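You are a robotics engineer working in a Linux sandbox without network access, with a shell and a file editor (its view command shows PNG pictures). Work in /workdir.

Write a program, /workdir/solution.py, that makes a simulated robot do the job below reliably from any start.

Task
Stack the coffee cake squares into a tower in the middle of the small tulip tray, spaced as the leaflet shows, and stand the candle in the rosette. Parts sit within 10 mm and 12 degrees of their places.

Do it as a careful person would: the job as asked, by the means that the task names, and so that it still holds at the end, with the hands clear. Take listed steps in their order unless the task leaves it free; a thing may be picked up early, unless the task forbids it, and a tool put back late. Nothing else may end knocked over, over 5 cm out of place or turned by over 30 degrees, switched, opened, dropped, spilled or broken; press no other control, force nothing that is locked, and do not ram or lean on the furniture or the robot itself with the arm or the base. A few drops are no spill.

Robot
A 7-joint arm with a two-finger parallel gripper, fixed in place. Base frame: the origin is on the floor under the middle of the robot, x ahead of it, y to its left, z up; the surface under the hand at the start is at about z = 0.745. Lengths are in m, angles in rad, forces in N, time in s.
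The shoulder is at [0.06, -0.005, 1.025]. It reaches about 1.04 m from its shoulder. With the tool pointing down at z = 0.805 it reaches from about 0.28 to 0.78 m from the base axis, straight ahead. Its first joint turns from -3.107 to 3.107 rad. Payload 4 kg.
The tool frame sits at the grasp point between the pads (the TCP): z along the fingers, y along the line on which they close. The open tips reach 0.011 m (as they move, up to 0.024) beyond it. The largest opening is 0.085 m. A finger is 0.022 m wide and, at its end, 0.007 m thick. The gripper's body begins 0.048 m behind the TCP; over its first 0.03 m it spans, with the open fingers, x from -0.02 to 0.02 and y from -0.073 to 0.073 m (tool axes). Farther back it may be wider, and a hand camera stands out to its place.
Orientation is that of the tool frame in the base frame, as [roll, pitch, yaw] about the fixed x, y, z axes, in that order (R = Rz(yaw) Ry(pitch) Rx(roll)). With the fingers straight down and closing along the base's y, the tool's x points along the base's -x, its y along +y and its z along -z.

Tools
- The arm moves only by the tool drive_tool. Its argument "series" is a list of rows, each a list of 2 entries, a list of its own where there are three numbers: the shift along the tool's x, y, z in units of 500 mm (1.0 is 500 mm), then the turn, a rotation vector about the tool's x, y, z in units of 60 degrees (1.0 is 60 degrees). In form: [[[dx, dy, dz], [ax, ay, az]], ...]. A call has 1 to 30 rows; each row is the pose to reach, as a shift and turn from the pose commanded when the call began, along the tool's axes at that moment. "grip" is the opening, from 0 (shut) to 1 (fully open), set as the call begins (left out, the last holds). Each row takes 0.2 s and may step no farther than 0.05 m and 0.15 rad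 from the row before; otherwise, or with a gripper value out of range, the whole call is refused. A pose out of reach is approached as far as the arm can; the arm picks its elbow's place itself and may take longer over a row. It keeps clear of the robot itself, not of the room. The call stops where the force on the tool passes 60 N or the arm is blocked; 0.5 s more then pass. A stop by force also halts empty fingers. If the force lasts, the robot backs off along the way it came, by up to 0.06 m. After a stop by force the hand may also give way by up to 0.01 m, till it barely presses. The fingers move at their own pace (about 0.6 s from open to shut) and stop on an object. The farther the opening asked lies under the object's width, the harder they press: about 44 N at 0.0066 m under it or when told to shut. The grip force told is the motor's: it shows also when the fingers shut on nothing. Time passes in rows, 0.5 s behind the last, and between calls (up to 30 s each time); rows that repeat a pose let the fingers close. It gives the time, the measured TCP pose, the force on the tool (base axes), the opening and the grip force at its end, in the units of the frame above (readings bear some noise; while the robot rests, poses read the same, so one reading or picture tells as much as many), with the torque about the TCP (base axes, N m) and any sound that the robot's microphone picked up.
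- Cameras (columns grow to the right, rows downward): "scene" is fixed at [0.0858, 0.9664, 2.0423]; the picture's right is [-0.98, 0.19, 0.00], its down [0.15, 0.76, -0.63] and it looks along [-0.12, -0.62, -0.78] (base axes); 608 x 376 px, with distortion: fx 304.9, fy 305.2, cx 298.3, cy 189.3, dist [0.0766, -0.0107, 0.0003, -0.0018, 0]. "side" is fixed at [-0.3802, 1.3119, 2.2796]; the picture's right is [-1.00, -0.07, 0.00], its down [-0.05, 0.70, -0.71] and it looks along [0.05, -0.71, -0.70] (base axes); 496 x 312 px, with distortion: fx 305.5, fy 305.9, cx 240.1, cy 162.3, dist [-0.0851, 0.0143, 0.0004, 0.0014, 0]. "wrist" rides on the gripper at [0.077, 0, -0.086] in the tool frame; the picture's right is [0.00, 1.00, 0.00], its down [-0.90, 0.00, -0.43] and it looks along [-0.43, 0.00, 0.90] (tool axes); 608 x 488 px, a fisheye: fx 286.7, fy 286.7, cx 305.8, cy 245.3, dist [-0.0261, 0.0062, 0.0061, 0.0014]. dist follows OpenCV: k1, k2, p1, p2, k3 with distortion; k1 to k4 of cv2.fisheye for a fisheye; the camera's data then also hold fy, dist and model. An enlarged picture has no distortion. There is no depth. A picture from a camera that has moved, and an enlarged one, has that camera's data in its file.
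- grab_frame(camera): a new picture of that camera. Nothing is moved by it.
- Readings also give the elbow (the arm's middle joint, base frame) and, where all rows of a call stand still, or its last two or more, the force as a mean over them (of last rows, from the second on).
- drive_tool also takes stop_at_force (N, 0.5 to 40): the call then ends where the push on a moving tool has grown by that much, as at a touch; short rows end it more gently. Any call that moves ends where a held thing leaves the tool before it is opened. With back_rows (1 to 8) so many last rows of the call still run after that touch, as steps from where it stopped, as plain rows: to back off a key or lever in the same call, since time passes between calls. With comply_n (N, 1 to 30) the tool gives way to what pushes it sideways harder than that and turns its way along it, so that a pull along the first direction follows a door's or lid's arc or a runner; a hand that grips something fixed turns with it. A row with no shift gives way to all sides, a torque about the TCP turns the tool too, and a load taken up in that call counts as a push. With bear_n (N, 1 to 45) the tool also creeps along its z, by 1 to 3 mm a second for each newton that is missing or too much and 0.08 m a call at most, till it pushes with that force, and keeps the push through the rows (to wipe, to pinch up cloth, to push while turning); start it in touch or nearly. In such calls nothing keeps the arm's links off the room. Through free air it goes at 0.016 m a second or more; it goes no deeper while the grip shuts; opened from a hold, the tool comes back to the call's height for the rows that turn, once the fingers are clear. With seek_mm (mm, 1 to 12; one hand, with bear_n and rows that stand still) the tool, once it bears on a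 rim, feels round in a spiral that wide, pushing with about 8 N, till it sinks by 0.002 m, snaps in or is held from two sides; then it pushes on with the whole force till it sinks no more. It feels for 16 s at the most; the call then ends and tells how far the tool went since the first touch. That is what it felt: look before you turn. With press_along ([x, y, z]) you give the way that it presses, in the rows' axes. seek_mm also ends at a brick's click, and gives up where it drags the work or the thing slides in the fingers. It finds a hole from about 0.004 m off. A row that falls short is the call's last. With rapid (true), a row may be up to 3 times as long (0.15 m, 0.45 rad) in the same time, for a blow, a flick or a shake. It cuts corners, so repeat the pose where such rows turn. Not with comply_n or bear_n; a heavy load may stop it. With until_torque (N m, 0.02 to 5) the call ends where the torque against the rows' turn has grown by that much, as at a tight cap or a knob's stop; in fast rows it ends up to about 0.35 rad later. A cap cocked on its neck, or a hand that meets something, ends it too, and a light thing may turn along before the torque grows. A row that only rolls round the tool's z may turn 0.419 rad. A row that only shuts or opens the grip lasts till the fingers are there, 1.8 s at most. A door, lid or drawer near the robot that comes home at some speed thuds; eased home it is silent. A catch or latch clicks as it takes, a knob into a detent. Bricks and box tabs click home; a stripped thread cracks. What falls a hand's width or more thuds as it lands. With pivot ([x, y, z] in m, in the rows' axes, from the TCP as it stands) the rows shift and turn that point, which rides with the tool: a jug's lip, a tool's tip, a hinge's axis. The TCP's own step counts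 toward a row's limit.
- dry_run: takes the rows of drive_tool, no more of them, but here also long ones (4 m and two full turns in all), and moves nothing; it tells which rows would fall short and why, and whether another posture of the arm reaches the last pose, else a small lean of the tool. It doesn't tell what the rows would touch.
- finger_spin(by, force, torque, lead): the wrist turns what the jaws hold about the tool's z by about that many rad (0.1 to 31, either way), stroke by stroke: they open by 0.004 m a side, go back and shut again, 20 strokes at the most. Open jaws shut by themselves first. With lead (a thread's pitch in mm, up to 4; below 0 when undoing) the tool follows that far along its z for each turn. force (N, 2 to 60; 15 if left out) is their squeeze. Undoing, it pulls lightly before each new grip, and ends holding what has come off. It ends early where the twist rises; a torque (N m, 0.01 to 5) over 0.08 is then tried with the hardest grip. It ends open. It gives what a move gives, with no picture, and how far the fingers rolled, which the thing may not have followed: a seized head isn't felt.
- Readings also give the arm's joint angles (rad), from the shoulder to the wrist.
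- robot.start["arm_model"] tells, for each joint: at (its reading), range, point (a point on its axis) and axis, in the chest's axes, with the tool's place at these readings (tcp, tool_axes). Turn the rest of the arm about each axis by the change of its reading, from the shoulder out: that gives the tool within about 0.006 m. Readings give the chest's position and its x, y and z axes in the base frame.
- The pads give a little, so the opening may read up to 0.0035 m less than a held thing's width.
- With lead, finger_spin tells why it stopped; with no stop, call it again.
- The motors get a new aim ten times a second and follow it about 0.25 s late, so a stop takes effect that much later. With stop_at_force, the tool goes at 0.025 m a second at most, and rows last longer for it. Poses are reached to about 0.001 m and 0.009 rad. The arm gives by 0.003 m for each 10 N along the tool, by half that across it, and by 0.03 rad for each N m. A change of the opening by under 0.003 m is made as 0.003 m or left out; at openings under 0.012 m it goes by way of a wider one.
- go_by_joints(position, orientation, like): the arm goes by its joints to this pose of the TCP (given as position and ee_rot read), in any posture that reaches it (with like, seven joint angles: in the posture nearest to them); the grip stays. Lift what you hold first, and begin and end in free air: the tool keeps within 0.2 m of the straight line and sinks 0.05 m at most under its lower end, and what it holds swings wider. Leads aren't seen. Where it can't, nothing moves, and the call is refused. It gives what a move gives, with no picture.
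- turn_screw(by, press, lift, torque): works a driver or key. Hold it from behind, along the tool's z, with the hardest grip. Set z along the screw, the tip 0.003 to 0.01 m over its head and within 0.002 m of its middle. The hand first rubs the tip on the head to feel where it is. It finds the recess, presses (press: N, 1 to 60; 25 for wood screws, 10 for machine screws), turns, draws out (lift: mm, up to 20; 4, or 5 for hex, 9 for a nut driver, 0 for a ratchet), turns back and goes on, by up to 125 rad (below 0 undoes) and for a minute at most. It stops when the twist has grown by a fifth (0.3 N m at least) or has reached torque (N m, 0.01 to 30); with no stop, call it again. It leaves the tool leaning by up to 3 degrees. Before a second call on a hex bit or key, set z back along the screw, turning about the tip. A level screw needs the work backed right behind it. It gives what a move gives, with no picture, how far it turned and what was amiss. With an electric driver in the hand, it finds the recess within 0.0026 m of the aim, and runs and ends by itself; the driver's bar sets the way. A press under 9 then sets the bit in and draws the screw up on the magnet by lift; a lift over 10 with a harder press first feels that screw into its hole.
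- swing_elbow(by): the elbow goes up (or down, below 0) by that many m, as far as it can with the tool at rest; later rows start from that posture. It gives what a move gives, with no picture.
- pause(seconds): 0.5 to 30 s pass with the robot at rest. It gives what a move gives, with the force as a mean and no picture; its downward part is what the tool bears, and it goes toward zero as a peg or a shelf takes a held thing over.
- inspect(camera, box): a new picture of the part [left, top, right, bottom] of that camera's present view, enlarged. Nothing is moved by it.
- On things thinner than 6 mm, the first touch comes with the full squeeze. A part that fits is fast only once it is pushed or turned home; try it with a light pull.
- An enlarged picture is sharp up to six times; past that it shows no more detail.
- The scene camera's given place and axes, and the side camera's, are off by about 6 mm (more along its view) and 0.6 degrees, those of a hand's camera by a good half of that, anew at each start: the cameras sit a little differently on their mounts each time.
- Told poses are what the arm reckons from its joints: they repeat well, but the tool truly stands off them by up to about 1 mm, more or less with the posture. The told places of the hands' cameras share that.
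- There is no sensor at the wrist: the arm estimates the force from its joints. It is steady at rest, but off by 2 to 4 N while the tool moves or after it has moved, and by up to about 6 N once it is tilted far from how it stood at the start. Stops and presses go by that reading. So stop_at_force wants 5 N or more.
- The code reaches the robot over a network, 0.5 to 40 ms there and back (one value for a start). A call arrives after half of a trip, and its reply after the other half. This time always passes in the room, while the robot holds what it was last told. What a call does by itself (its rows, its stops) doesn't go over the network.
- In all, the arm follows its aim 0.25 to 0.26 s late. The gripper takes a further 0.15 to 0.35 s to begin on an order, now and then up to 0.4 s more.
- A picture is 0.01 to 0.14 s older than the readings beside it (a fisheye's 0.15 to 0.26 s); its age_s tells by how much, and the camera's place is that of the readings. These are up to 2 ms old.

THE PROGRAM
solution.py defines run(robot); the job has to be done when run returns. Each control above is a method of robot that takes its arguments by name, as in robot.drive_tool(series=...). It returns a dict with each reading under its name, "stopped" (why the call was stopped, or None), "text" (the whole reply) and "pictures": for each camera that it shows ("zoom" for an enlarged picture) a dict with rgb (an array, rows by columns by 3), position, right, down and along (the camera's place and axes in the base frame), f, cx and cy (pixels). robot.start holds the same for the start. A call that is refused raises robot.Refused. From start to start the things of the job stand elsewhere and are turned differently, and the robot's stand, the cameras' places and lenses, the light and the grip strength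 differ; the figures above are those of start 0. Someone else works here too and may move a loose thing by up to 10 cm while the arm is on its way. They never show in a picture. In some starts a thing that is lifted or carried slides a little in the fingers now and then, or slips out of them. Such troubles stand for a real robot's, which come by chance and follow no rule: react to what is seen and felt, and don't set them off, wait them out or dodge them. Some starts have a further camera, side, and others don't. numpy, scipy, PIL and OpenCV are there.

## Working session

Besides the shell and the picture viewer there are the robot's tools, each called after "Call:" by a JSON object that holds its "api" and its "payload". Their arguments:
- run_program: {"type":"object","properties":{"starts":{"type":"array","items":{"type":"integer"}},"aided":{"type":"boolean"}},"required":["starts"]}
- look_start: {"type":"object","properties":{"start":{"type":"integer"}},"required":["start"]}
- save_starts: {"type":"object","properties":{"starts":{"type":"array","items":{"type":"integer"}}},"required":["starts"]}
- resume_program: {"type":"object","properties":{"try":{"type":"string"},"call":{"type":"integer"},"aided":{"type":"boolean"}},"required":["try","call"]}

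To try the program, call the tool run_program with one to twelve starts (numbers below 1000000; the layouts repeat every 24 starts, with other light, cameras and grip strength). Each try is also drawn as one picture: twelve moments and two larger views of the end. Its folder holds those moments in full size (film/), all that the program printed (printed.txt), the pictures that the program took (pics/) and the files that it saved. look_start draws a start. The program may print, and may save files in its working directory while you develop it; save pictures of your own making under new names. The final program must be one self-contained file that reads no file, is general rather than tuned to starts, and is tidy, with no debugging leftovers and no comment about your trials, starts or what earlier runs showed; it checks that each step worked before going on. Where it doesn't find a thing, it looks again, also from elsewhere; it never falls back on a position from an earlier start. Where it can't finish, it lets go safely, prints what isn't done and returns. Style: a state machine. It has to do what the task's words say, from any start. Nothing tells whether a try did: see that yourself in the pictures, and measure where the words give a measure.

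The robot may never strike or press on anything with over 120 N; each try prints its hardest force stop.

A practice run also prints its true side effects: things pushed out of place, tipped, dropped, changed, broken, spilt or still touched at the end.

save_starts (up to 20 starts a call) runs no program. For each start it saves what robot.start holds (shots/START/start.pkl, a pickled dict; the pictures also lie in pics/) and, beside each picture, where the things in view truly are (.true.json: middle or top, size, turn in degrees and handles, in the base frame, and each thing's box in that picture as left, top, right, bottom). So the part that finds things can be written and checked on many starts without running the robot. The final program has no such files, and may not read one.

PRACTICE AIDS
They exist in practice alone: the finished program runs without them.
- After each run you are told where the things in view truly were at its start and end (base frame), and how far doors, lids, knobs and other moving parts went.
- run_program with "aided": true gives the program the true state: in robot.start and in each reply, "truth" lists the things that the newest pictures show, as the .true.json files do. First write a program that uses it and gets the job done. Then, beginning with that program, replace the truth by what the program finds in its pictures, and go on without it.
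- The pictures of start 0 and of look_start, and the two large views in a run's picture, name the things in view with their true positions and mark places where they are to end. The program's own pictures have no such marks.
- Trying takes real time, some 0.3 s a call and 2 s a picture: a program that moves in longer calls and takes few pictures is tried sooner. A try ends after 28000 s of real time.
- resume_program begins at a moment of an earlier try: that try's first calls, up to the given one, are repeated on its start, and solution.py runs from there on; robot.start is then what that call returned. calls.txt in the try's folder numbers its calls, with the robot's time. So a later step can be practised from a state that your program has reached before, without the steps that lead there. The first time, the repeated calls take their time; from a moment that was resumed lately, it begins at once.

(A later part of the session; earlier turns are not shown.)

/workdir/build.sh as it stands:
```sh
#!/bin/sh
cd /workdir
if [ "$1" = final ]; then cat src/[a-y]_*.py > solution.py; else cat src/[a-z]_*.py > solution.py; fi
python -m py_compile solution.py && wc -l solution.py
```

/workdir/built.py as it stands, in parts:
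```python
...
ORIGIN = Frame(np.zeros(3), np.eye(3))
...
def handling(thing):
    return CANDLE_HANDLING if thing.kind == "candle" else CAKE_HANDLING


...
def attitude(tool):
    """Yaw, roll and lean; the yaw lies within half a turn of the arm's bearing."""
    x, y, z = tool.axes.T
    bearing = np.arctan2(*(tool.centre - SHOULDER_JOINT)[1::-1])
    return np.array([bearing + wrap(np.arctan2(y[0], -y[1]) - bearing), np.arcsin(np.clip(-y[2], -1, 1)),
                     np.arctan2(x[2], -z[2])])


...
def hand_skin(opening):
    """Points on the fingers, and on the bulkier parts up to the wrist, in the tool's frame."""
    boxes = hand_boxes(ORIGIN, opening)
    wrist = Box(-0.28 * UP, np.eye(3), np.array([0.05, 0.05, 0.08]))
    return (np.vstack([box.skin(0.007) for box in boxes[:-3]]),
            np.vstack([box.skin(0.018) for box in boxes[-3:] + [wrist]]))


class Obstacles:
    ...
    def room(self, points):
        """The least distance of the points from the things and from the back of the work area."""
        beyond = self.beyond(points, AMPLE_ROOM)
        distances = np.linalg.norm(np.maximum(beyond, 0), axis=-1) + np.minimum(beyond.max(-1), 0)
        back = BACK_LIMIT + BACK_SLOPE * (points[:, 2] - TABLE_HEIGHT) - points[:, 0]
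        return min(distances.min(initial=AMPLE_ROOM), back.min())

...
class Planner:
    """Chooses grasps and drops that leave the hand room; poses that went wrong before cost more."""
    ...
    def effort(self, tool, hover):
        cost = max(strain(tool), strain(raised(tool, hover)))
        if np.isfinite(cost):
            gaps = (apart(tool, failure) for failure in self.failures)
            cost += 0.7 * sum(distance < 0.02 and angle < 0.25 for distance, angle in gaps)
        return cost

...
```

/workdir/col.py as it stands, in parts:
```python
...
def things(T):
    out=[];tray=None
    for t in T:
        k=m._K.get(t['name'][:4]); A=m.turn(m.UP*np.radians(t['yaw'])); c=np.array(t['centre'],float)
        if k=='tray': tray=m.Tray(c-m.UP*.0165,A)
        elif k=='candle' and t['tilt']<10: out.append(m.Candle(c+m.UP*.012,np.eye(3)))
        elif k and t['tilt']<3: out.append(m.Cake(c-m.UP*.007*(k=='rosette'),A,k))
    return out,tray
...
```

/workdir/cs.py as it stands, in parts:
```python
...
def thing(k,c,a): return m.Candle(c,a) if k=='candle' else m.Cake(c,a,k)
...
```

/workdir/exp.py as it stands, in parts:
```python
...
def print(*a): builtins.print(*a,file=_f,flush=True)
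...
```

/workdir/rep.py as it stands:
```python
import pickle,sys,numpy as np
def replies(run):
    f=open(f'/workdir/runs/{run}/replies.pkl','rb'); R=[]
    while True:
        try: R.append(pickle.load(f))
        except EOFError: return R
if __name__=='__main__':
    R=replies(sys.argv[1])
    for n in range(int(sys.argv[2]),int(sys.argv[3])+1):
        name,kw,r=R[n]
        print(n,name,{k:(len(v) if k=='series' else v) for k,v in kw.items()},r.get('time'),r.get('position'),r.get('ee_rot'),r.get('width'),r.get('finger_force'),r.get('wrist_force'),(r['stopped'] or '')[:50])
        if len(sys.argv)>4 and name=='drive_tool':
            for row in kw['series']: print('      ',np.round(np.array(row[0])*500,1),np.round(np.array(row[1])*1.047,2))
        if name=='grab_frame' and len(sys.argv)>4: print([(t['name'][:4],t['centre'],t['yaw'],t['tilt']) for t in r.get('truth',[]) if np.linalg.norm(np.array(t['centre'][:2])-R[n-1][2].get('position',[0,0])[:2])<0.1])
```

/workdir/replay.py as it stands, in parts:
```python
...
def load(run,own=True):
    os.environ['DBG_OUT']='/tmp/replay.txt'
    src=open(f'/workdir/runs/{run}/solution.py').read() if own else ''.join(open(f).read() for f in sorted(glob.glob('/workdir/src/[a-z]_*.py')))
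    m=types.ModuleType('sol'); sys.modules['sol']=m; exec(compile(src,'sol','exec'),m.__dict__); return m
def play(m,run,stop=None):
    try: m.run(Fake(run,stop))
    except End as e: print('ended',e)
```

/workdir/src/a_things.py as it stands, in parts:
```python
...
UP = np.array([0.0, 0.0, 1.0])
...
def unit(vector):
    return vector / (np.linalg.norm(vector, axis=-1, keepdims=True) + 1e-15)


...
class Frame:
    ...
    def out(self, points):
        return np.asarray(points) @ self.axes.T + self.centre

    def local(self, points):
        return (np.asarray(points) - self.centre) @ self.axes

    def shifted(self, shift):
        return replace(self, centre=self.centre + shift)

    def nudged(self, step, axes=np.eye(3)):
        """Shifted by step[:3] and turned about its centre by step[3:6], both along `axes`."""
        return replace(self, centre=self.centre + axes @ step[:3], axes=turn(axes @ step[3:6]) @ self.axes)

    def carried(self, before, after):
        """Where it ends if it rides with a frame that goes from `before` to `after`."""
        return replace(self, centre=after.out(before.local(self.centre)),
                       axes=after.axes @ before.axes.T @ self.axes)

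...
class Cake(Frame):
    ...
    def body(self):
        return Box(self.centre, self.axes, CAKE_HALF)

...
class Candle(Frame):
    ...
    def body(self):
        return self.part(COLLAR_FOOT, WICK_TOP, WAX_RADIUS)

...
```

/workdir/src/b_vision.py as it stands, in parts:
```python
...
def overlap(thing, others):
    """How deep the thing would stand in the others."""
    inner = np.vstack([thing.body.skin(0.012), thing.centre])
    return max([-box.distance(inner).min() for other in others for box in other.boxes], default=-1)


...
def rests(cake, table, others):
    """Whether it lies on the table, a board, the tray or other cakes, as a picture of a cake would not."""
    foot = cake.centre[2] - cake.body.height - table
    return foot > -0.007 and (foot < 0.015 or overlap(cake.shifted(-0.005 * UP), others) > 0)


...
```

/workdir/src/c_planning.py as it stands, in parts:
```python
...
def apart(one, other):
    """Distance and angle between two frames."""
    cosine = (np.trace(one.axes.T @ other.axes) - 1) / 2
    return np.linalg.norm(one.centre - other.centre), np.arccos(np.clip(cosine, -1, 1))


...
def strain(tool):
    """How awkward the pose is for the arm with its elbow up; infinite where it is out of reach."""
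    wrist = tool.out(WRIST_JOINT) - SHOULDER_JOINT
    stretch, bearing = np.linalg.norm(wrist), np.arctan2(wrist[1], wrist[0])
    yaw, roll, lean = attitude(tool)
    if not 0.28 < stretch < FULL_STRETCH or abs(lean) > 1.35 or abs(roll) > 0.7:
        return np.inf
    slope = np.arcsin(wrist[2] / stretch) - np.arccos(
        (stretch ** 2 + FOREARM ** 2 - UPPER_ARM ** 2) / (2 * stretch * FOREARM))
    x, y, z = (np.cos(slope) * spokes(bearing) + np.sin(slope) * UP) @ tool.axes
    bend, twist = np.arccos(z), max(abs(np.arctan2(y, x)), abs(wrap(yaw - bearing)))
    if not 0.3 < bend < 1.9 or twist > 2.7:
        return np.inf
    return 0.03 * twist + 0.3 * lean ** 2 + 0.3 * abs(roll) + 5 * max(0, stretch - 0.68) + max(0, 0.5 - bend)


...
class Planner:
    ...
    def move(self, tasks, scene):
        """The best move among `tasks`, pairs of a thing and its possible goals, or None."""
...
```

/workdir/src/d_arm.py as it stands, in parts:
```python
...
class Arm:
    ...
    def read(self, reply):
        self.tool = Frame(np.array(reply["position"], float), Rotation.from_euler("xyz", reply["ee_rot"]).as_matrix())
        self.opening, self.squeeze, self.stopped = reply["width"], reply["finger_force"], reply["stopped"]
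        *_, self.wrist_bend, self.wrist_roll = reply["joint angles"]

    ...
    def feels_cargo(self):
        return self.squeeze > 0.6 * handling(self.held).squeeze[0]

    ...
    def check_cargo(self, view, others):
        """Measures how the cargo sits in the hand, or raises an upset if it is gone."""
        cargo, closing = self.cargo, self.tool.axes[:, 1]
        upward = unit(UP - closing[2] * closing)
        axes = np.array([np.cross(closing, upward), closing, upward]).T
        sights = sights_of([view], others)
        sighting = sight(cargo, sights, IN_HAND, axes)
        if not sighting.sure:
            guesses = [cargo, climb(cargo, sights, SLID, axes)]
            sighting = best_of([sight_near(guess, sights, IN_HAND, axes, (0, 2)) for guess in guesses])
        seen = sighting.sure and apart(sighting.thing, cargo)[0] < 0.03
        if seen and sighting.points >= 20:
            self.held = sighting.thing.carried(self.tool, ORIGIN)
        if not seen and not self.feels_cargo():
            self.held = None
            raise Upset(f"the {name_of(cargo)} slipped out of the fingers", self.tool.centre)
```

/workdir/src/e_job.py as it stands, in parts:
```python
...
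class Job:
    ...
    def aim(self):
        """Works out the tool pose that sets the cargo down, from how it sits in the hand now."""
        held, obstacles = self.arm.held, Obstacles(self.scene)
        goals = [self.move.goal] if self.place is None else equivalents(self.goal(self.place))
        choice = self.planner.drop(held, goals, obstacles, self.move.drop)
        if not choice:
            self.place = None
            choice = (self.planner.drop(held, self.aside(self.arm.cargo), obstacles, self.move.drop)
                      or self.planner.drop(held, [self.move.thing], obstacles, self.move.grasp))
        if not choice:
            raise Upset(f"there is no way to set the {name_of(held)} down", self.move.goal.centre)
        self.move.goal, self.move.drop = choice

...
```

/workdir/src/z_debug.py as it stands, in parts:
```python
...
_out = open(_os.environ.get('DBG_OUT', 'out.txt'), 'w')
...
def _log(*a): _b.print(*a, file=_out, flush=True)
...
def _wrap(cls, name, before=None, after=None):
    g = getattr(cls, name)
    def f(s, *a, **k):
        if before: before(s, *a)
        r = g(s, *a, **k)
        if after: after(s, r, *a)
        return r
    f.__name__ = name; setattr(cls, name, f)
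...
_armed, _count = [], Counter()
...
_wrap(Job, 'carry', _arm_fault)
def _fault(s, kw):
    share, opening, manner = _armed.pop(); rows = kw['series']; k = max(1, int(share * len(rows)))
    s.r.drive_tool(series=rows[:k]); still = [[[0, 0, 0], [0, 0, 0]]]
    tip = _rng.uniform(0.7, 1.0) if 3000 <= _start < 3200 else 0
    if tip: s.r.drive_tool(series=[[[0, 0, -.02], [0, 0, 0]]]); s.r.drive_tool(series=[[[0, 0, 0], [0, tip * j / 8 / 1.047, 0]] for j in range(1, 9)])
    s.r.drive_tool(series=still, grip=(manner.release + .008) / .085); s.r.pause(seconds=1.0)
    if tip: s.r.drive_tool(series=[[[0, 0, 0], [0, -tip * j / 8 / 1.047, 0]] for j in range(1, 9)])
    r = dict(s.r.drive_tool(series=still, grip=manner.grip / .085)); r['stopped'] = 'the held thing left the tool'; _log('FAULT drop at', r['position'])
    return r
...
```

```bash
cd /workdir; sed -n 77,145p runs/045_start3004/out.txt | cut -c1-190; echo ......; sed -n 469,548p runs/045_start3004/out.txt | cut -c1-190
```

```text
MOVE 3 3 ('choco [ 655 -366  771] y2 t0 err [ 0.4 -0.3 -2.2] y0 (true tilt 0)', 'grasp', [0.04, 0.0, 0.1], 0.062, 'drop', [0.02, 0.0, 0.1], np.float64(0.09))
[110 156s] approach
     seen choco [ 655 -366  771] y3 t0 err [ 0.4  0.3 -1.5] y1 (true tilt 0) c0.90 s1.00 n48
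     seen choco [ 655 -366  772] y3 t0 err [ 0.3  0.3 -0.7] y1 (true tilt 0) c0.89 s0.93 n48
     seen choco [ 656 -366  773] y2 t0 err [ 0.7  0.2 -0. ] y0 (true tilt 0) c0.87 s0.98 n48
[117 164s] grip
     fingers True 0.0448 1.9
[124 172s] carry
FAULT drop at [0.6427, -0.1303, 0.8597]
     !! call 125 drive_tool the held thing left the tool [] 0.0443 0.0 [0.6, 0.3, 0.6]
     fingers True 0.0443 0.1
     held choco [ 638 -130  849] y4 t6 err [-7.9 -0.5 39.9] y0 (true tilt 90) in hand [-5.6  0.1 10.4] c0.68 s0.74 n27 0.0443 0.06666666666666667
[131 189s] lower
     held choco [632   5 837] y4 t3 err [-12.4  20.6  33.7] y1 (true tilt 90) in hand [-7.2 -0.   9.8] c0.49 s0.66 n27 0.0448 0.8
     tray c0.00 s1.00 n72 [-0.3 -0.   2.5]
[133 190s] carry
[135 193s] lower
     held choco [642   5 841] y4 t7 err [-10.4  21.5  42.9] y3 (true tilt 90) in hand [-5.8  0.4 -2.9] c0.51 s0.79 n24 0.0451 1.8
     tray c0.00 s0.99 n70 [-0.2 -0.2  2.3]
[137 194s] carry
[141 199s] lower
     held choco [639   7 821] y2 t1 err [-10.1   6.4  23.6] y6 (true tilt 90) in hand [-7.6 -1.1  1.8] c0.44 s0.66 n29 0.0467 2.5
     tray c0.00 s0.98 n69 [-0.3 -0.5  2.4]
     !! call 143 drive_tool stopped in row 2: the held thing left the tool; the commande [] 0.0459 0.6 [0.1, 2.0, 4.9]
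     fingers True 0.0464 0.6
     !! call 147 drive_tool stopped in row 2: the force on the tool changed by as much a [] 0.0473 1.0 [1.0, 1.6, 5.5]
     last evidence c0.00 s0.98 n69
>>>> lower: the arm was stopped (stopped in row 2: the force on the tool changed by as much as was asked; the commanded pose now lies on the row's line, as far along as the tool got)
[147 205s] search [649.4   1.5 745. ]
     last evidence c0.48 s0.52 n14
>>>> search: the chocolate square slipped out of the fingers
[150 212s] search [629.7 -21.  745. ]
   tray tray [578 -61 745] y2 t0 err [-0.4 -0.1  0.3] y-0 (true tilt 0)
      white [495 165 773] y-2 t0 err [-0.5  0.6 -0.4] y-1 (true tilt 0)
      coffe [575 165 773] y-6 t0 err [-0.4  0.9 -0.3] y-0 (true tilt 0)
      white [655 166 770] y-1 t0 err [ 0.2  1.5 -3. ] y-0 (true tilt 0)
      choco [ 515 -127  766] y2 t0 err [-0.4 -0.3 -1.2] y-0 (true tilt 0)
      choco [577 -62 765] y2 t0 err [-0.1 -0.7 -1.6] y0 (true tilt 0)
   missing {'chocolate': 2}
[160 227s] search [640.  -61.2 745. ]
   tray tray [578 -61 745] y2 t0 err [-0.4 -0.1  0.3] y-0 (true tilt 0)
      choco [ 514 -128  765] y2 t0 err [-0.7 -0.6 -1.9] y-0 (true tilt 0)
      choco [577 -61 766] y2 t0 err [-0.2 -0.4 -1.4] y-0 (true tilt 0)
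      choco [648  -1 763] y-4 t0 err [ 0.7  0.2 -1.6] y0 (true tilt 0)
      choco [653  -9 801] y3 t90 err [ 1.1  0.7 -1.8] y7 (true tilt 90)
   missing {}
MOVE 1 None ('choco [653  -9 801] y3 t90 err [ 1.1  0.7 -1.8] y7 (true tilt 90)', 'grasp', [-0.06, -0.0, 0.3], 0.062, 'drop', [-2.36, 0.0, -0.77], np.float64(1.1))
[168 253s] approach
     seen choco [653 -10 802] y-33 t90 err [ 1.   0.4 -0.5] y-29 (true tilt 90) c0.92 s0.74 n33
     seen choco [653  -9 804] y-17 t90 err [1.  0.5 0.9] y-13 (true tilt 90) c0.93 s0.97 n33
     seen choco [653 -10 804] y-24 t90 err [1.4 0.1 0.9] y-20 (true tilt 90) c0.91 s0.94 n33
[175 268s] grip
     fingers True 0.0443 2.2
[181 275s] carry
[183 284s] lower
     held choco [ 573 -366  840] y45 t29 err [-2.3 -2.  -0.6] y-0 (true tilt 29) in hand [ 1.5 -0.2 18.9] c0.94 s0.83 n30 0.0443 2.2
     held choco [ 575 -366  789] y45 t28 err [-1.4 -1.3 -1. ] y-1 (true tilt 28) in hand [ 1.   0.2 19.1] c0.77 s0.93 n30 0.0443 2.2
[188 289s] release
     fingers True 0.0521 0.1
[193 294s] check
[193 294s] search [ 574.9 -365.6  745. ]
      candl [ 736 -366  810] y6 t2 err [ 1.7 -0.2  0.3] y6 (true tilt 0)
      white [ 494 -366  771] y-4 t0 err [-0.7 -0.1 -1.7] y0 (true tilt 0)
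      coffe [ 575 -283  772] y6 t0 err [ 0.2  0.6 -1.5] y1 (true tilt 0)
      white [ 495 -283  771] y7 t0 err [-0.4  0.7 -1.5] y0 (true tilt 0)
      choco [ 736 -283  771] y5 t0 err [ 1.4  0.6 -1.8] y-0 (true tilt 0)
      choco [ 571 -371  771] y-45 t0 err [-0.9 -1.6 -2. ] y-1 (true tilt 0)
   missing {}
MOVE 1 None ('choco [648  -1 763] y-4 t0 err [ 0.7 -0.8 -1.6] y-1 (true tilt 0)', 'grasp', [1.5, 0.0, 0.0], 0.062, 'drop', [0.79, -0.0, -0.0], np.float64(0.11))
......
MOVE 12 12 ('coffe [679 143 777] y13 t90 err [ 1.2 -1.6 -1.7] y19 (true tilt 90)', 'grasp', [1.8, 0.0, -0.3], 0.062, 'drop', [-1.55, 0.0, 1.27], np.float64(1.64))
[623 912s] approach
     seen coffe [678 144 779] y13 t89 err [ 0.1 -0.9 -0.1] y19 (true tilt 90) c0.93 s0.97 n56
     seen coffe [678 144 780] y12 t89 err [ 0.4 -0.9  0.9] y18 (true tilt 90) c0.94 s0.99 n56
     seen coffe [678 145 780] y12 t89 err [ 0.  -0.   1.4] y18 (true tilt 90) c0.93 s0.96 n56
[630 925s] grip
     fingers True 0.0448 1.2
     !! call 636 drive_tool stopped in row 1: the held thing left the tool; the commande [] 0.0448 1.2 [0.1, 1.8, -0.1]
     fingers True 0.0448 1.3
[640 935s] carry
[642 948s] lower
     held coffe [543 -29 862] y2 t3 err [-0.2  1.3  0.5] y-0 (true tilt 1) in hand [-0.4 -0.1 19.3] c0.93 s0.97 n42 0.0448 1.4
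     tray c0.00 s0.90 n61 [0.5 3.2 1.8]
[644 949s] carry
[646 962s] lower
     held coffe [678 145 840] y12 t86 err [-0.3 -0.3  0.8] y3 (true tilt 87) in hand [-0.2 -0.3 19.9] c0.94 s0.95 n41 0.0448 1.0
     held coffe [678 145 789] y12 t89 err [-0.3  0.3  1.4] y-32 (true tilt 90) in hand [ 0.  -0.1 19.6] c0.93 s1.00 n40 0.0448 0.8
[652 968s] release
     fingers True 0.0516 0.0
[658 975s] check
[658 975s] search [677.9 144.5 745. ]
      coffe [608 -28 803] y1 t0 err [ 0.4 -1.3  0.2] y0 (true tilt 0)
      roset [648 269 771] y-24 t0 err [ 0.   1.  -1.5] y-1 (true tilt 0)
      white [573   3 767] y0 t0 err [-0.7  0.  -0.1] y0 (true tilt 0)
      choco [509   1 766] y2 t0 err [-0.6 -0.4 -1.2] y0 (true tilt 0)
      choco [642   1 764] y1 t0 err [ 0.3 -1.  -1.5] y1 (true tilt 0)
      coffe [678 143 778] y-4 t90 err [ 0.4 -1.8 -1.3] y4 (true tilt 90)
   missing {}
MOVE 12 12 ('coffe [678 143 778] y-4 t90 err [ 0.4 -1.8 -1.3] y4 (true tilt 90)', 'grasp', [1.8, -0.0, -0.3], 0.062, 'drop', [-1.55, 0.0, 1.27], np.float64(1.64))
[666 990s] approach
     seen coffe [678 143 778] y15 t89 err [-0.1 -2.  -1. ] y23 (true tilt 90) c0.94 s0.99 n56
     seen coffe [678 143 779] y8 t89 err [-0.  -1.5 -0.2] y16 (true tilt 90) c0.95 s1.00 n56
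     seen coffe [678 143 779] y2 t89 err [-0.2 -1.5  0.3] y10 (true tilt 90) c0.93 s1.00 n56
[674 1009s] grip
     fingers True 0.0432 3.0
[680 1016s] carry
[683 1030s] lower
     held coffe [542 -28 864] y2 t4 err [0.1 2.2 0.6] y-0 (true tilt 2) in hand [-0.1  0.  18.9] c0.94 s0.95 n41 0.0432 2.1
     tray c0.00 s0.89 n61 [0.  2.5 3.4]
[685 1031s] carry
[688 1045s] lower
     held coffe [677 144 838] y11 t85 err [-0.  -0.8  1.1] y-1 (true tilt 86) in hand [ 0.4 -0.5 20. ] c0.93 s0.93 n41 0.0432 3.0
     held coffe [678 144 788] y-4 t88 err [-0.4 -0.5  1.5] y6 (true tilt 89) in hand [ 0.1 -0.4 19.8] c0.92 s0.95 n40 0.0432 2.3
[693 1050s] release
     fingers True 0.0521 0.1
[699 1057s] check
[699 1057s] search [677.7 144.  745. ]
      coffe [609 -28 804] y2 t0 err [ 0.7 -1.1  0.7] y1 (true tilt 0)
      roset [648 269 771] y-23 t0 err [-0.3  1.  -1.8] y0 (true tilt 0)
      white [574   3 768] y-0 t0 err [-0.2  0.3  0.8] y-0 (true tilt 0)
      choco [510   1 767] y2 t0 err [ 0.3 -0.2 -0.2] y0 (true tilt 0)
      choco [642   1 764] y0 t0 err [ 0.3 -1.  -1.1] y0 (true tilt 0)
      coffe [679 143 778] y14 t90 err [ 0.7 -0.9 -1.3] y24 (true tilt 90)
   missing {}
MOVE 12 12 ('coffe [679 143 778] y14 t90 err [ 0.7 -0.9 -1.3] y24 (true tilt 90)', 'grasp', [1.81, -0.0, -0.3], 0.062, 'drop', [-1.55, -0.0, 1.27], np.float64(1.64))
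[708 1074s] approach
     seen coffe [678 142 778] y13 t89 err [-0.  -1.6 -1. ] y23 (true tilt 90) c0.94 s0.98 n56
     seen coffe [678 144 778] y14 t89 err [-0.  -0.3 -0.9] y24 (true tilt 90) c0.95 s1.00 n56
     seen coffe [678 143 780] y14 t89 err [-0.1 -0.6  0.6] y24 (true tilt 90) c0.92 s0.98 n56
[717 1094s] grip
     fingers True 0.0435 2.5
[723 1101s] carry
[726 1115s] lower
     held coffe [543 -29 863] y2 t3 err [0.3 2.1 0.4] y1 (true tilt 1) in hand [-0.8  0.1 18.5] c0.93 s0.97 n42 0.0435 1.5
     tray c0.00 s0.88 n59 [0.  2.7 2.3]
[728 1116s] carry
[730 1129s] lower
     held coffe [677 144 840] y14 t86 err [-0.3 -0.6  1.5] y6 (true tilt 87) in hand [-0.1 -0.5 18.9] c0.93 s0.97 n40 0.0435 1.8
     held coffe [678 143 788] y13 t89 err [-0.5  0.3  1.8] y-2 (true tilt 90) in hand [ 0.1 -0.1 18.6] c0.93 s1.00 n41 0.0435 2.5
[735 1135s] release
     fingers True 0.0524 0.1
[740 1140s] check
[740 1140s] search [677.6 144.  745. ]
      coffe [608 -28 803] y1 t0 err [ 0.5 -1.3  0.3] y0 (true tilt 0)
      roset [648 269 771] y-22 t0 err [-0.   0.6 -1.7] y1 (true tilt 0)
      white [573   3 767] y1 t0 err [-0.6  0.   0.2] y1 (true tilt 0)
      choco [510   1 766] y2 t0 err [-0.4 -0.4 -0.9] y0 (true tilt 0)
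      choco [642   1 763] y1 t0 err [ 0.4 -1.  -1.5] y1 (true tilt 0)
      coffe [679 142 778] y14 t90 err [ 0.6 -1.6 -1.2] y26 (true tilt 90)
   missing {}
```

```bash
cd /workdir; sed -n 150,198p runs/045_start2001/out.txt | cut -c1-190
```

```text
     fingers True 0.0525 0.1
[212 317s] check
     tray c0.00 s0.88 n67 [0.  1.2 1.2]
     seen choco [529  81 766] y-1 t0 err [-0.1 -0.4 -0.8] y1 (true tilt 0) c0.86 s0.95 n48 misfit 0.14
MOVE 4 4 ('choco [736 -84 771] y4 t0 err [ 1.2  0.4 -2.3] y-1 (true tilt 0)', 'grasp', [-1.5, 0.0, 0.0], 0.062, 'drop', [-0.03, -0.0, -0.0], np.float64(0.12))
[213 317s] approach
     seen choco [735 -85 772] y5 t0 err [-0.2 -0.8 -1.3] y-0 (true tilt 0) c0.92 s1.00 n48
     seen choco [735 -85 772] y5 t0 err [-0.3 -1.  -0.8] y-0 (true tilt 0) c0.95 s1.00 n48
     seen choco [735 -85 773] y5 t0 err [-0.3 -1.  -0.4] y-0 (true tilt 0) c0.92 s1.00 n48
[221 327s] grip
     fingers True 0.0452 1.0
[228 335s] carry
[230 340s] lower
     held choco [657  75 826] y-2 t1 err [ 1.  -0.6 -1.2] y0 (true tilt 0) in hand [-0.7  0.2 20.3] c0.94 s0.99 n36 0.0452 0.7
     tray c0.00 s1.00 n79 [-0.1  0.6  0.7]
     held choco [659  76 775] y-2 t0 err [ 0.7 -0.4 -0.7] y0 (true tilt 1) in hand [-0.5  0.1 20.3] c0.96 s0.96 n37 0.0452 0.9
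     tray c0.00 s1.00 n45 [-0.1  1.1  0.5]
[235 345s] release
     fingers True 0.0521 0.1
[240 350s] check
     tray c0.00 s1.00 n77 [-0.3  0.5  0.4]
     seen choco [659  75 767] y-2 t0 err [ 0.5 -0.5 -0.2] y-0 (true tilt 0) c0.77 s0.98 n48 misfit 0.06
MOVE 5 5 ('white [494 -85 772] y7 t0 err [-0.9 -1.  -0.8] y0 (true tilt 0)', 'grasp', [0.12, -0.0, 0.0], 0.062, 'drop', [-0.03, -0.0, -0.0], np.float64(0.46))
[241 350s] approach
     seen white [496 -84 773] y6 t0 err [ 0.8  0.3 -0.4] y-1 (true tilt 0) c0.90 s0.96 n56
     seen white [496 -84 772] y6 t1 err [ 0.9  0.2 -0.6] y-1 (true tilt 0) c0.94 s0.96 n56
     seen white [496 -84 773] y6 t1 err [ 0.8  0.4 -0.4] y-1 (true tilt 0) c0.94 s0.98 n56
[249 360s] grip
     fingers True 0.0449 1.5
[255 367s] carry
FAULT drop at [0.5975, 0.2077, 0.847]
     !! call 256 drive_tool the held thing left the tool [] 0.0449 0.0 [0.6, -0.9, 0.5]
     fingers True 0.0449 0.0
     last evidence c0.48 s0.80 n29
>>>> carry: the white square slipped out of the fingers
[260 377s] search [597.5 207.7 745. ]
   tray tray [596 143 745] y-2 t0 err [-0.5 -0.3  0.5] y0 (true tilt 0)
      white [495 365 772] y-2 t0 err [-0.4  1.1 -1.3] y-1 (true tilt 0)
      white [655 365 772] y-1 t0 err [ 0.2  0.8 -1.1] y0 (true tilt 0)
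      coffe [575 365 772] y-6 t0 err [-0.2  1.3 -1.2] y-0 (true tilt 0)
      choco [657  75 765] y-2 t0 err [-0.5 -1.4 -1.9] y-0 (true tilt 0)
      choco [528  80 765] y-2 t0 err [-1.2 -1.2 -1.9] y-0 (true tilt 0)
      choco [595 142 765] y-2 t0 err [-0.1 -0.9 -2.2] y0 (true tilt 0)
      choco [661 204 765] y-1 t0 err [ 0.8  0.4 -2.1] y1 (true tilt 0)
      choco [532 208 765] y-1 t0 err [-1.2 -0.4 -1.8] y1 (true tilt 0)
      white [495 365 773] y-2 t0 err [-0.3  0.6 -0.1] y-1 (true tilt 0)
   missing {}
MOVE 5 5 ('white [ 494 -194  771] y32 t0 err [-1.   0.  -1.8] y-1 (true tilt 0)', 'grasp', [-1.01, -0.0, 0.0], 0.062, 'drop', [-0.03, -0.0, 0.0], np.float64(0.38))
[270 396s] approach
```

```bash
cd /workdir; cat > r2001.py <<'EOF'
from replay import *
m=load('045_start2001'); 
g=m.find_cakes
def f(views,area,table,known,missing,thorough):
    r=g(views,area,table,known,missing,thorough)
    if m._R.n>260 and len(views)>1:
        print('call',m._R.n,'missing',dict(missing),'known',[(k.kind[:2],np.round(k.centre*1e3).tolist()) for k in known if k.kind=='white'],'->',[(k.kind,np.round(k.centre*1e3,1).tolist(),round(m.overlap(k,known),4)) for k in r])
        import pickle; pickle.dump((views,area,table,known,missing,thorough),open('/tmp/case2001.pkl','wb'))
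    return r
m.find_cakes=f
play(m,'045_start2001',271)
import pickle
views,area,table,known,missing,thorough=pickle.load(open('/tmp/case2001.pkl','rb'))
sr=m.sight_resting
def s2(c,s):
    r=sr(c,s); print('   guess',np.round(c.centre*1e3,1),'tilt %.2f'%c.tilt,'ov %.4f'%m.overlap(c,known),'->',np.round(r.thing.centre*1e3,1),'c%.2f s%.2f n%d'%(r.colour,r.support,r.points)); return r
m.sight_resting=s2
g(views,area,table,known,missing,thorough)
EOF
timeout 550 python3 r2001.py 2>&1 | tail -20; ls runs/*/out.txt | wc -l
```

```text
carry: the chocolate square slipped out of the fingers
approach: the chocolate square is not where it was expected
lower: the chocolate square slipped out of the fingers
carry: the white square slipped out of the fingers
call 270 missing {'white': 1} known [('wh', [494.0, -194.0, 771.0]), ('wh', [495.0, 365.0, 772.0]), ('wh', [655.0, 365.0, 772.0])] -> [('white', [494.7, 364.6, 772.9], np.float64(0.0168))]
ended (272, 'drive_tool')
   guess [706.5 352.7 764.4] tilt 0.08 ov -0.0023 -> [703.2 351.4 767.2] c0.62 s0.27 n170
   guess [706.5 352.7 764.4] tilt 0.08 ov -0.0023 -> [703.2 351.4 767.2] c0.62 s0.27 n170
   guess [506.4 353.6 800. ] tilt 0.05 ov 0.0077 -> [494.7 364.6 772.9] c0.88 s0.87 n63
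111
```

```bash
cd /workdir; python3 - <<'EOF'
import re,glob,numpy as np
rows=[]
for f in sorted(glob.glob('runs/0[34]*/out.txt')):
    for l in open(f):
        m=re.match(r'\s+held (\w+) .*?err \[([^\]]*)\].*true tilt (\d+)\) in hand \[([^\]]*)\] c(\S+) s(\S+) n(\d+) (\S+) (\S+)',l)
        if m:
            e=np.linalg.norm([float(x) for x in m[2].split()]); rows.append((f[5:-8],m[1],e,float(m[5]),float(m[6]),int(m[7]),float(m[8]),float(m[9]),m[4]))
print(len(rows))
cakes=[r for r in rows if r[1]!='candl']
good=[r for r in cakes if r[2]<8]; 
print('true holds',len(good),'support pct',np.percentile([r[4] for r in good],[.5,1,2,5,10,50]),'colour',np.percentile([r[3] for r in good],[.5,1,2,5,10,50]),'n',np.percentile([r[5] for r in good],[.5,1,2,5,10,50]))
print('squeeze pct',np.percentile([r[7] for r in good],[.5,1,2,5,10,50]))
print('--- low squeeze'); 
for r in rows:
    if r[7]<=(0.45 if r[1]!='candl' else .9): print(r[0],r[1],'err %.1f'%r[2],*r[3:])
print('--- large error')
for r in rows:
    if r[2]>=8 and r[7]>.45: print(r[0],r[1],'err %.1f'%r[2],*r[3:])
EOF
echo; grep -h -B1 "slipped out" runs/0[34]*/out.txt | grep "last evidence" | sort | uniq -c | sort -k5 | awk '{print $4,$5,$6}' | tail -25 | tr '\n' ';'
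```

```text
2626
true holds 2043 support pct [0.7521 0.8042 0.83   0.86   0.89   0.96  ] colour [0.4821 0.57   0.6584 0.73   0.77   0.89  ] n [24.   27.42 33.   35.   36.   44.  ]
squeeze pct [0.6 0.6 0.8 0.9 1.1 1.7]
--- low squeeze
032_start1026 white err 1.7 0.73 0.91 38 0.0448 0.1  0.6 -0.6 20.3
035_start3000 choco err 62.3 0.74 0.62 40 0.044500000000000005 0.10000000000000002 -5.3  4.4 24.3
035_start3000 white err 52.9 0.54 0.63 47 0.044500000000000005 0.06666666666666667  6.6  0.7 34.7
035_start3000 white err 46.8 0.65 0.57 31 0.0445 0.1  7.7 -1.2 30.5
035_start3001 coffe err 1.7 0.95 0.97 45 0.0453 0.3  1.1 -0.2 19.2
037_start3101 candl err 52.1 0.91 0.64 18 0.0084 0.10000000000000002 22.2 -1.   5.6
039_start3001 choco err 2.1 0.92 0.89 37 0.0453 0.4  0.7 -0.3 18.5
042_start125 white err 1.9 0.84 0.94 44 0.0443 0.3 -0.1 -0.2 19. 
045_start2001 choco err 12.2 0.89 0.71 38 0.0446 0.03333333333333333 -1.9  1.1 38.3
045_start2002 coffe err 60.9 0.41 0.66 49 0.0448 0.06666666666666667  3.3 -2.8 26.1
045_start3004 choco err 40.7 0.68 0.74 27 0.0443 0.06666666666666667 -5.6  0.1 10.4
--- large error
033_start2000 roset err 8.1 0.94 0.9 43 0.0444 2.8  5.4  1.6 14.9
035_start3001 coffe err 10.2 0.57 0.92 24 0.0449 0.9  1.6  0.1 20.9
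036_start3001 coffe err 10.2 0.95 0.93 27 0.0453 1.3 -11.2  -0.3  24. 
036_start3001 coffe err 12.4 0.82 0.88 16 0.0453 0.9 -11.6  -0.3  27.4
036_start3001 coffe err 17.0 0.95 1.0 16 0.0453 1.0 -17.5  -0.   26.4
036_start3001 coffe err 16.7 0.87 1.0 16 0.0453 0.9 -17.4  -0.   26.5
036_start3001 coffe err 17.4 0.88 1.0 16 0.0453 1.2 -17.3  -0.   26.2
037_start3101 candl err 25.4 0.88 0.67 18 0.0099 2.5 -8.4  0.1 30.2
037_start3101 candl err 25.7 0.78 0.65 23 0.0099 1.7 -8.   0.3 29.8
037_start3101 candl err 25.0 0.76 0.63 19 0.0099 3.4 -8.1 -0.3 28.6
037_start3101 candl err 23.3 0.91 0.63 26 0.0099 2.9 -8.2 -1.2 28.1
037_start3101 candl err 24.3 0.58 0.73 17 0.0099 2.8 -6.6  0.1 29.8
037_start3101 candl err 22.4 0.52 0.68 21 0.0099 1.8 -6.1 -0.1 28.1
037_start3101 candl err 21.4 0.91 0.83 12 0.0099 2.8 -9.6  0.8 19.6
037_start3101 candl err 21.1 0.91 0.8 13 0.0099 3.0 -9.5  1.  16.5
037_start3101 candl err 13.8 0.91 0.78 14 0.0099 3.0  1.  -0.1 23.5
037_start3101 candl err 8.6 0.77 0.89 18 0.0099 2.4 13.1  0.3  5.7
037_start3101 candl err 11.7 0.9 0.88 17 0.0099 2.3 14.8  0.1  4.1
037_start3101 candl err 20.5 0.91 0.82 17 0.0099 2.1  7.7 -0.2 -5.3
037_start3101 candl err 18.1 0.91 0.82 17 0.0099 2.5  5.1 -0.  -2.2
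037_start3101 candl err 16.5 0.75 0.71 17 0.0099 2.8  5.   1.2 -0.3
037_start3101 candl err 15.1 0.91 0.76 17 0.0099 2.6 5.1 1.  1.7
037_start3101 candl err 16.7 0.91 0.74 16 0.0099 2.3 14.9  0.1 -1.8
037_start3101 candl err 25.0 0.91 0.81 16 0.0099 3.0 11.2 -0.3 -9.7
037_start3101 candl err 21.4 0.87 0.75 16 0.0099 2.2 10.2 -0.5 -6.8
037_start3101 candl err 18.8 0.83 0.73 16 0.0099 2.5  9.3 -0.9 -4.1
037_start3101 candl err 14.4 0.91 0.68 16 0.0099 2.7  8.1 -0.9 -0.1
037_start3101 candl err 19.8 0.91 0.75 16 0.0099 2.2 18.1  0.3 -4. 
037_start3101 candl err 30.9 0.91 0.93 16 0.0099 2.5  18.   -0.  -15.4
037_start3101 candl err 26.2 0.89 0.74 16 0.0099 2.8  14.8   0.  -10.8
037_start3101 candl err 23.1 0.85 0.63 17 0.0099 2.6 14.6  0.5 -8.1
037_start3101 candl err 25.7 0.69 1.0 16 0.0099 2.4  14.5   0.  -10.8
037_start3101 candl err 20.9 0.91 0.81 16 0.0099 2.7 20.5  0.4 -4.2
037_start3101 candl err 18.1 0.81 0.88 17 0.0099 2.3 19.1  0.2 -0.9
037_start3101 candl err 18.1 0.91 0.81 16 0.0099 3.1 17.2  0.1 -1.9
037_start3101 candl err 16.3 0.6 0.71 17 0.0099 2.0 16.6  0.2 -0.7
037_start3101 candl err 27.4 0.91 0.94 16 0.0099 2.7  15.6  -0.4 -12.5
037_start3101 candl err 21.0 0.91 0.84 16 0.0099 2.2 20.1  0.  -4.3
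037_start3101 candl err 18.0 0.76 0.94 16 0.0099 2.2 19.1  0.3 -1.3
037_start3101 candl err 18.4 0.66 0.79 16 0.0099 2.8 17.4  0.2 -1.9
037_start3101 candl err 16.7 0.48 1.0 16 0.0099 2.7 17.8 -0.  -1. 
037_start3101 candl err 26.4 0.91 0.78 18 0.0099 2.8  12.5  -0.2 -10.7
037_start3101 candl err 16.4 0.7 0.94 18 0.0099 2.3 16.7  0.3  0.2
037_start3101 candl err 23.5 0.9 0.81 16 0.0099 2.7 12.4 -0.  -7.9
037_start3101 candl err 13.5 0.83 0.72 18 0.0099 2.2 15.5  0.6  2.6
037_start3101 candl err 9.9 0.66 0.82 17 0.0099 2.1 14.9  0.2  5.7
037_start3101 candl err 27.0 0.91 0.75 16 0.0099 2.5  14.9   0.2 -10.9
037_start3101 candl err 23.1 0.91 0.84 16 0.0099 3.2 20.2  0.1 -5.6
037_start3101 candl err 19.8 0.26 0.94 16 0.0099 2.9 19.1  0.2 -3.1
037_start3101 candl err 21.6 0.42 0.75 16 0.0099 2.1 18.2 -0.  -5. 
037_start3101 candl err 19.9 0.42 0.89 18 0.0099 2.4 20.6 -0.  -1.9
037_start3101 candl err 25.9 0.72 0.76 17 0.0099 2.1  14.   -0.2 -10.7
037_start3101 candl err 18.3 0.91 1.0 17 0.0099 2.5 18.  -0.5 -1.8
037_start3101 candl err 23.4 0.91 1.0 16 0.0099 2.2 12.4 -0.3 -7.5
037_start3101 candl err 14.2 0.9 0.83 18 0.0099 2.5 16.1  0.2  2. 
037_start3101 candl err 17.5 0.55 0.72 18 0.0099 3.2 18.8 -0.1  0. 
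037_start3101 candl err 26.0 0.91 0.8 17 0.0099 2.9  13.7   0.3 -10.2
037_start3101 candl err 19.7 0.91 0.97 16 0.0099 1.9 18.9 -0.2 -3. 
037_start3101 candl err 20.3 0.91 0.76 17 0.0099 2.6 18.8 -0.2 -4.1
037_start3101 candl err 15.4 0.91 0.79 17 0.0099 2.6 18.5 -0.  -1.8
037_start3101 candl err 15.1 0.32 0.94 17 0.0099 2.6 17.6  0.3 -0.1
037_start3101 candl err 10.9 0.54 0.82 17 0.0099 2.8 17.4  0.3  3. 
037_start3101 candl err 14.0 0.9 0.74 16 0.0099 2.2 17.1  0.3  1. 
037_start3101 candl err 12.3 0.91 0.63 17 0.0099 2.2 16.   0.2  2.2
037_start3101 candl err 11.3 0.91 0.73 15 0.0099 2.5 14.4  0.2  3.7
037_start3101 candl err 9.5 0.91 0.78 18 0.0099 4.4  5.8 -0.8 25.3
037_start3101 candl err 10.4 0.91 0.94 18 0.0099 2.6  6.6 -0.5 24.3
037_start3101 candl err 9.0 0.91 0.78 18 0.0099 3.5  4.7 -0.4 23.9
037_start3101 candl err 8.7 0.91 0.94 17 0.0099 3.8  5.5 -0.6 25.1
037_start3101 candl err 8.5 0.75 0.94 18 0.0099 3.9  5.9 -0.1 25.8
037_start3101 candl err 9.2 0.91 0.88 17 0.0099 3.9  7.4 -0.1 23.9
038_start3001 coffe err 11.6 0.95 0.88 16 0.0449 1.5 -13.6   0.8  22.8
038_start3001 coffe err 16.1 0.8 1.0 16 0.0449 1.3 -16.3   0.8  27.3
038_start3001 coffe err 16.8 0.81 1.0 16 0.0449 1.6 -16.8   0.8  28.9
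038_start3001 coffe err 17.0 0.82 0.94 17 0.0449 2.1 -17.1   0.5  29.1
038_start3100 candl err 11.3 0.6 0.67 26 0.01 17.9  1.9  0.  20.3
038_start3100 candl err 14.1 0.91 0.71 27 0.01 17.7  3.8  0.1 18.3
038_start3100 candl err 20.2 0.66 0.85 27 0.01 17.7  7.5  0.2 12.6
038_start3100 candl err 23.0 0.61 0.76 29 0.01 18.0  9.  -0.6  9.8
038_start3100 candl err 24.2 0.62 0.72 32 0.01 18.0  9.8 -0.6  9.2
038_start3100 candl err 26.3 0.48 0.92 29 0.01 17.9 10.6 -0.6  7.6
038_start3100 candl err 27.1 0.91 0.76 29 0.01 17.6 11.4 -0.3  6.8
038_start3100 candl err 25.0 0.77 0.93 15 0.01 18.1 10.6 -0.2  8.7
038_start3100 candl err 26.7 0.85 0.72 30 0.01 15.6 12.3 -0.1  5.3
038_start3100 candl err 15.0 0.72 0.67 33 0.01 15.9 14.2 -0.2  3.6
038_start3100 candl err 15.1 0.58 0.75 32 0.01 14.9 14.4 -0.4  3.5
038_start3100 candl err 15.3 0.53 0.78 32 0.01 15.6 14.9 -0.4  3.1
038_start3100 candl err 15.3 0.88 0.72 34 0.01 15.3 14.5  0.6  3.1
038_start3100 candl err 16.7 0.76 0.75 27 0.01 15.6 14.9  0.3  2.4
038_start3100 candl err 16.0 0.8 0.85 33 0.01 15.3 15.4 -0.1  2.7
038_start3100 candl err 16.7 0.6 0.75 33 0.01 16.1 15.6 -0.3  2.2
038_start3100 candl err 16.7 0.54 0.69 33 0.01 15.5 15.7 -0.4  2.5
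038_start3100 candl err 17.7 0.88 0.72 32 0.01 15.2 15.9  0.1  1.2
038_start3100 candl err 18.4 0.73 0.8 31 0.01 15.6 16.3  0.2  1.2
038_start3100 candl err 19.2 0.77 0.68 34 0.01 15.4 16.7  0.2  0.7
038_start3100 candl err 19.5 0.57 0.7 33 0.01 15.4 16.9 -0.3  0.6
038_start3100 candl err 17.5 0.53 0.7 31 0.01 15.6 16.3 -0.1  1.6
038_start3100 candl err 17.9 0.9 0.72 32 0.01 15.2 16.2 -0.1  1.6
038_start3100 candl err 17.1 0.87 0.67 30 0.01 15.7 15.8  0.2  1.6
038_start3100 candl err 17.1 0.82 0.74 31 0.01 15.8 16.  -0.   1.8
038_start3100 candl err 16.6 0.6 0.7 32 0.01 15.5 15.6 -0.4  2.1
038_start3100 candl err 15.1 0.76 0.79 33 0.01 15.5 15.1 -0.6  3.6
038_start3100 candl err 16.1 0.91 0.71 32 0.01 15.7 15.2 -0.1  3.2
038_start3100 candl err 15.9 0.91 0.75 32 0.01 14.6 14.5 -0.1  2.6
038_start3100 candl err 10.3 0.91 1.0 15 0.01 15.8 14.7  0.6 16.1
038_start3100 candl err 9.3 0.91 0.81 30 0.01 15.0 13.7  0.3 17. 
038_start3100 candl err 8.7 0.91 0.87 33 0.01 15.3 13.5 -0.1 17.9
038_start3100 candl err 9.7 0.91 0.81 16 0.01 15.6 13.2  0.3 19.2
038_start3100 candl err 8.9 0.91 0.77 31 0.01 15.2 12.8  0.3 18.4
038_start3100 candl err 9.7 0.91 0.77 31 0.01 16.1 13.6  0.4 17.3
038_start3101 roset err 9.2 0.75 0.78 41 0.0456 2.0  1.9 -1.4 16.4
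038_start3101 candl err 15.2 0.9 0.82 17 0.0099 3.6 -33.7  -0.3   2.1
039_start3001 coffe err 8.0 0.89 0.74 28 0.0449 1.8  2.  -0.7 19.8
040_start2103 candl err 18.1 0.88 0.64 33 0.0096 17.9  0.2  0.2 11.9
040_start2103 candl err 16.4 0.81 0.75 33 0.0096 18.4  0.8  0.3 10.6
045_start3004 choco err 41.4 0.49 0.66 27 0.0448 0.8 -7.2 -0.   9.8
045_start3004 choco err 49.1 0.51 0.79 24 0.0451 1.8 -5.8  0.4 -2.9
045_start3004 choco err 26.5 0.44 0.66 29 0.0467 2.5 -7.6 -1.1  1.8

c0.00 s0.61 n16;c0.47 s0.61 n27;c0.10 s0.61 n28;c0.75 s0.62 n13;c0.85 s0.64 n18;c0.86 s0.64 n18;c0.69 s0.65 n13;c0.33 s0.65 n35;c0.91 s0.65 n54;c0.77 s0.68 n28;c0.59 s0.68 n30;c0.51 s0.71 n31;c0.71 s0.74 n18;c0.17 s0.75 n42;c0.19 s0.76 n16;c0.53 s0.77 n31;c0.73 s0.78 n32;c0.69 s0.78 n48;c0.48 s0.80 n29;c0.01 s0.82 n24;c0.53 s0.82 n32;c0.57 s0.87 n32;c0.91 s0.87 n54;c0.75 s0.90 n56;c0.49 s0.94 n32;
```

```bash
cd /workdir; cat > r3004.py <<'EOF'
from replay import *
m=load('045_start3004')
g=m.Planner.drop
def f(s,held,goals,obst,tool):
    r=g(s,held,goals,obst,tool)
    if m._R.n>=640 and r is None:
        man=m.handling(held); print('call',m._R.n,'no drop among',len(goals))
        for goal in goals[:4]:
            d=m.ORIGIN.carried(held,goal); fingers,bulk=m.hand_skin(man.release)
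            print('   att',np.round(m.attitude(d),2).tolist(),'effort',s.effort(d,man.hover),'room %.4f %.4f'%(obst.room(d,fingers),obst.room(d,bulk)),'headroom %.4f'%(d.out(bulk)[:,2].min()-m.TABLE_HEIGHT))
    return r
m.Planner.drop=f
play(m,'045_start3004',690)
EOF
timeout 570 python3 r3004.py 2>&1 | tail -24
```

```text
carry: the coffee square slipped out of the fingers
check: the coffee square is not where it was expected
carry: the coffee square slipped out of the fingers
call 643 no drop among 4
   att [0.02, 0.0, 1.33] effort inf room 0.0015 0.0080 headroom 0.0267
   att [1.59, 0.0, 1.33] effort 0.609186193672706 room -0.0171 -0.0181 headroom 0.0267
   att [-3.12, 0.0, 1.33] effort inf room -0.0170 -0.0978 headroom 0.0267
   att [-1.55, 0.0, 1.33] effort 0.6117513641634437 room 0.0000 -0.0021 headroom 0.0267
call 643 no drop among 40
   att [1.57, 0.0, 1.33] effort inf room 0.0080 0.0080 headroom -0.0048
   att [2.35, 0.0, 1.33] effort inf room 0.0080 -0.0665 headroom -0.0048
   att [-3.14, 0.0, 1.33] effort inf room 0.0080 -0.1428 headroom -0.0048
   att [-2.36, 0.0, 1.33] effort inf room 0.0080 -0.0669 headroom -0.0048
call 684 no drop among 4
   att [-1.54, 0.0, 1.33] effort 0.609884336272145 room 0.0002 -0.0022 headroom 0.0266
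   att [0.03, 0.0, 1.33] effort inf room 0.0016 0.0080 headroom 0.0266
   att [1.6, 0.0, 1.33] effort 0.6072778904475187 room -0.0169 -0.0181 headroom 0.0266
   att [-3.11, 0.0, 1.33] effort inf room -0.0170 -0.0973 headroom 0.0266
call 684 no drop among 40
   att [0.0, 0.0, 1.33] effort inf room 0.0080 0.0080 headroom -0.0050
   att [0.79, 0.0, 1.33] effort 0.6077267018919037 room 0.0080 0.0080 headroom -0.0050
   att [1.57, 0.0, 1.33] effort inf room 0.0080 0.0080 headroom -0.0050
   att [2.36, 0.0, 1.33] effort inf room 0.0080 -0.0665 headroom -0.0050
ended (691, 'grab_frame')
```

```bash
cd /workdir; python3 - <<'EOF'
def sub(p,old,new):
    s=open(p).read(); assert s.count(old)==1,(p,old); open(p,'w').write(s.replace(old,new))
sub('src/b_vision.py','''    """Whether it lies on the table, a board, the tray or other cakes, as a picture of a cake would not."""
    foot = cake.centre[2] - cake.body.height - table
    return foot > -0.007 and (foot < 0.015 or overlap(cake.shifted(-0.005 * UP), others) > 0)
''','''    """Whether it has room and lies on the table, a board, the tray or other cakes, as a pictured cake would not."""
    foot = cake.centre[2] - cake.body.height - table
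    borne = foot < 0.015 or overlap(cake.shifted(-0.005 * UP), others) > 0
    return foot > -0.007 and borne and overlap(cake, others) < 0.008
''')
sub('src/d_arm.py','''        """Measures how the cargo sits in the hand, or raises an upset if it is gone."""
''','''        """Measures how the cargo sits in the hand, or raises an upset if it is gone.

        Where the fingers feel nothing, only a clear sight counts: one that lies under the hand looks much alike."""
''')
sub('src/d_arm.py','''        seen = sighting.sure and apart(sighting.thing, cargo)[0] < 0.03
''','''        least_support, most_shift = (0, 0.03) if self.feels_cargo() else (0.82, 0.012)
        seen = sighting.sure and sighting.support > least_support and apart(sighting.thing, cargo)[0] < most_shift
''')
sub('src/e_job.py','''        if not choice:
            self.place = None
''','''        if not choice:
            self.planner.failures.append(self.move.drop)
            self.place = None
''')
sub('src/c_planning.py','''    return 0.03 * twist + 0.3 * lean ** 2 + 0.3 * abs(roll) + 5 * max(0, stretch - 0.68) + max(0, 0.5 - bend)
''','''    near_limits = 5 * max(0, stretch - 0.68) + max(0, 0.5 - bend) + 3 * max(0, abs(lean) - 1)
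    return 0.03 * twist + 0.3 * lean ** 2 + 0.3 * abs(roll) + near_limits
''')
# test harness only: make the belief about a neighbour stale, as if someone had moved it
sub('src/z_debug.py','''def _fault(s, kw):
''','''def _stale(s):
    if 2300 <= _start < 2400 and s.place in (1, 5, 9) and not _count['stale', s.place]:
        _count['stale', s.place] = 1
        near = [t for t in s.things if t is not s.move.thing and apart(t, s.move.thing)[0] < 0.12]
        if near:
            t = near[_rng.integers(len(near))]; new = t.nudged(np.r_[unit(t.centre - s.move.thing.centre)[:2] * _rng.uniform(.015, .05), 0, 0, 0, _rng.uniform(-.4, .4)])
            s.things[s.things.index(t)] = new; _log('FAULT stale', t.kind, (new.centre - t.centre) * 1e3, 'at', s.move.grasp.local(new.centre) * 1e3)
_wrap(Job, 'approach', _stale)
def _fault(s, kw):
''')
EOF
awk 'length>120' src/[a-y]_*.py; ./build.sh
cat > rchk.py <<'EOF'
from replay import *
for run,stop in (('045_start2001',271),('045_start3004',134)):
    print('==',run); m=load(run,own=False); play(m,run,stop); m._out.flush()
    print(''.join(l[:170].rstrip()+'\n' for l in open('/tmp/replay.txt').readlines()[-6:]))
EOF
timeout 570 python3 rchk.py 2>&1 | tail -30
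```

```text
1768 solution.py
== 045_start2001
carry: the chocolate square slipped out of the fingers
approach: the chocolate square is not where it was expected
carry: the chocolate square slipped out of the fingers
ended (178, 'drive_tool')
[171 254s] carry
     !! call 172 drive_tool the held thing left the tool [] 0.0446 0.1 [2.1, 1.5, 0.2]
     fingers True 0.0446 0.0
     last evidence c0.89 s0.71 n38
>>>> carry: the chocolate square slipped out of the fingers
[176 264s] search [543.4 213.1 745. ]

== 045_start3004
carry: the chocolate square slipped out of the fingers
ended (132, 'drive_tool')
[124 172s] carry
     !! call 125 drive_tool the held thing left the tool [] 0.0443 0.0 [0.6, 0.3, 0.6]
     fingers True 0.0443 0.1
     last evidence c0.68 s0.74 n27
>>>> carry: the chocolate square slipped out of the fingers
[129 187s] search [ 642.7 -130.2  745. ]
```

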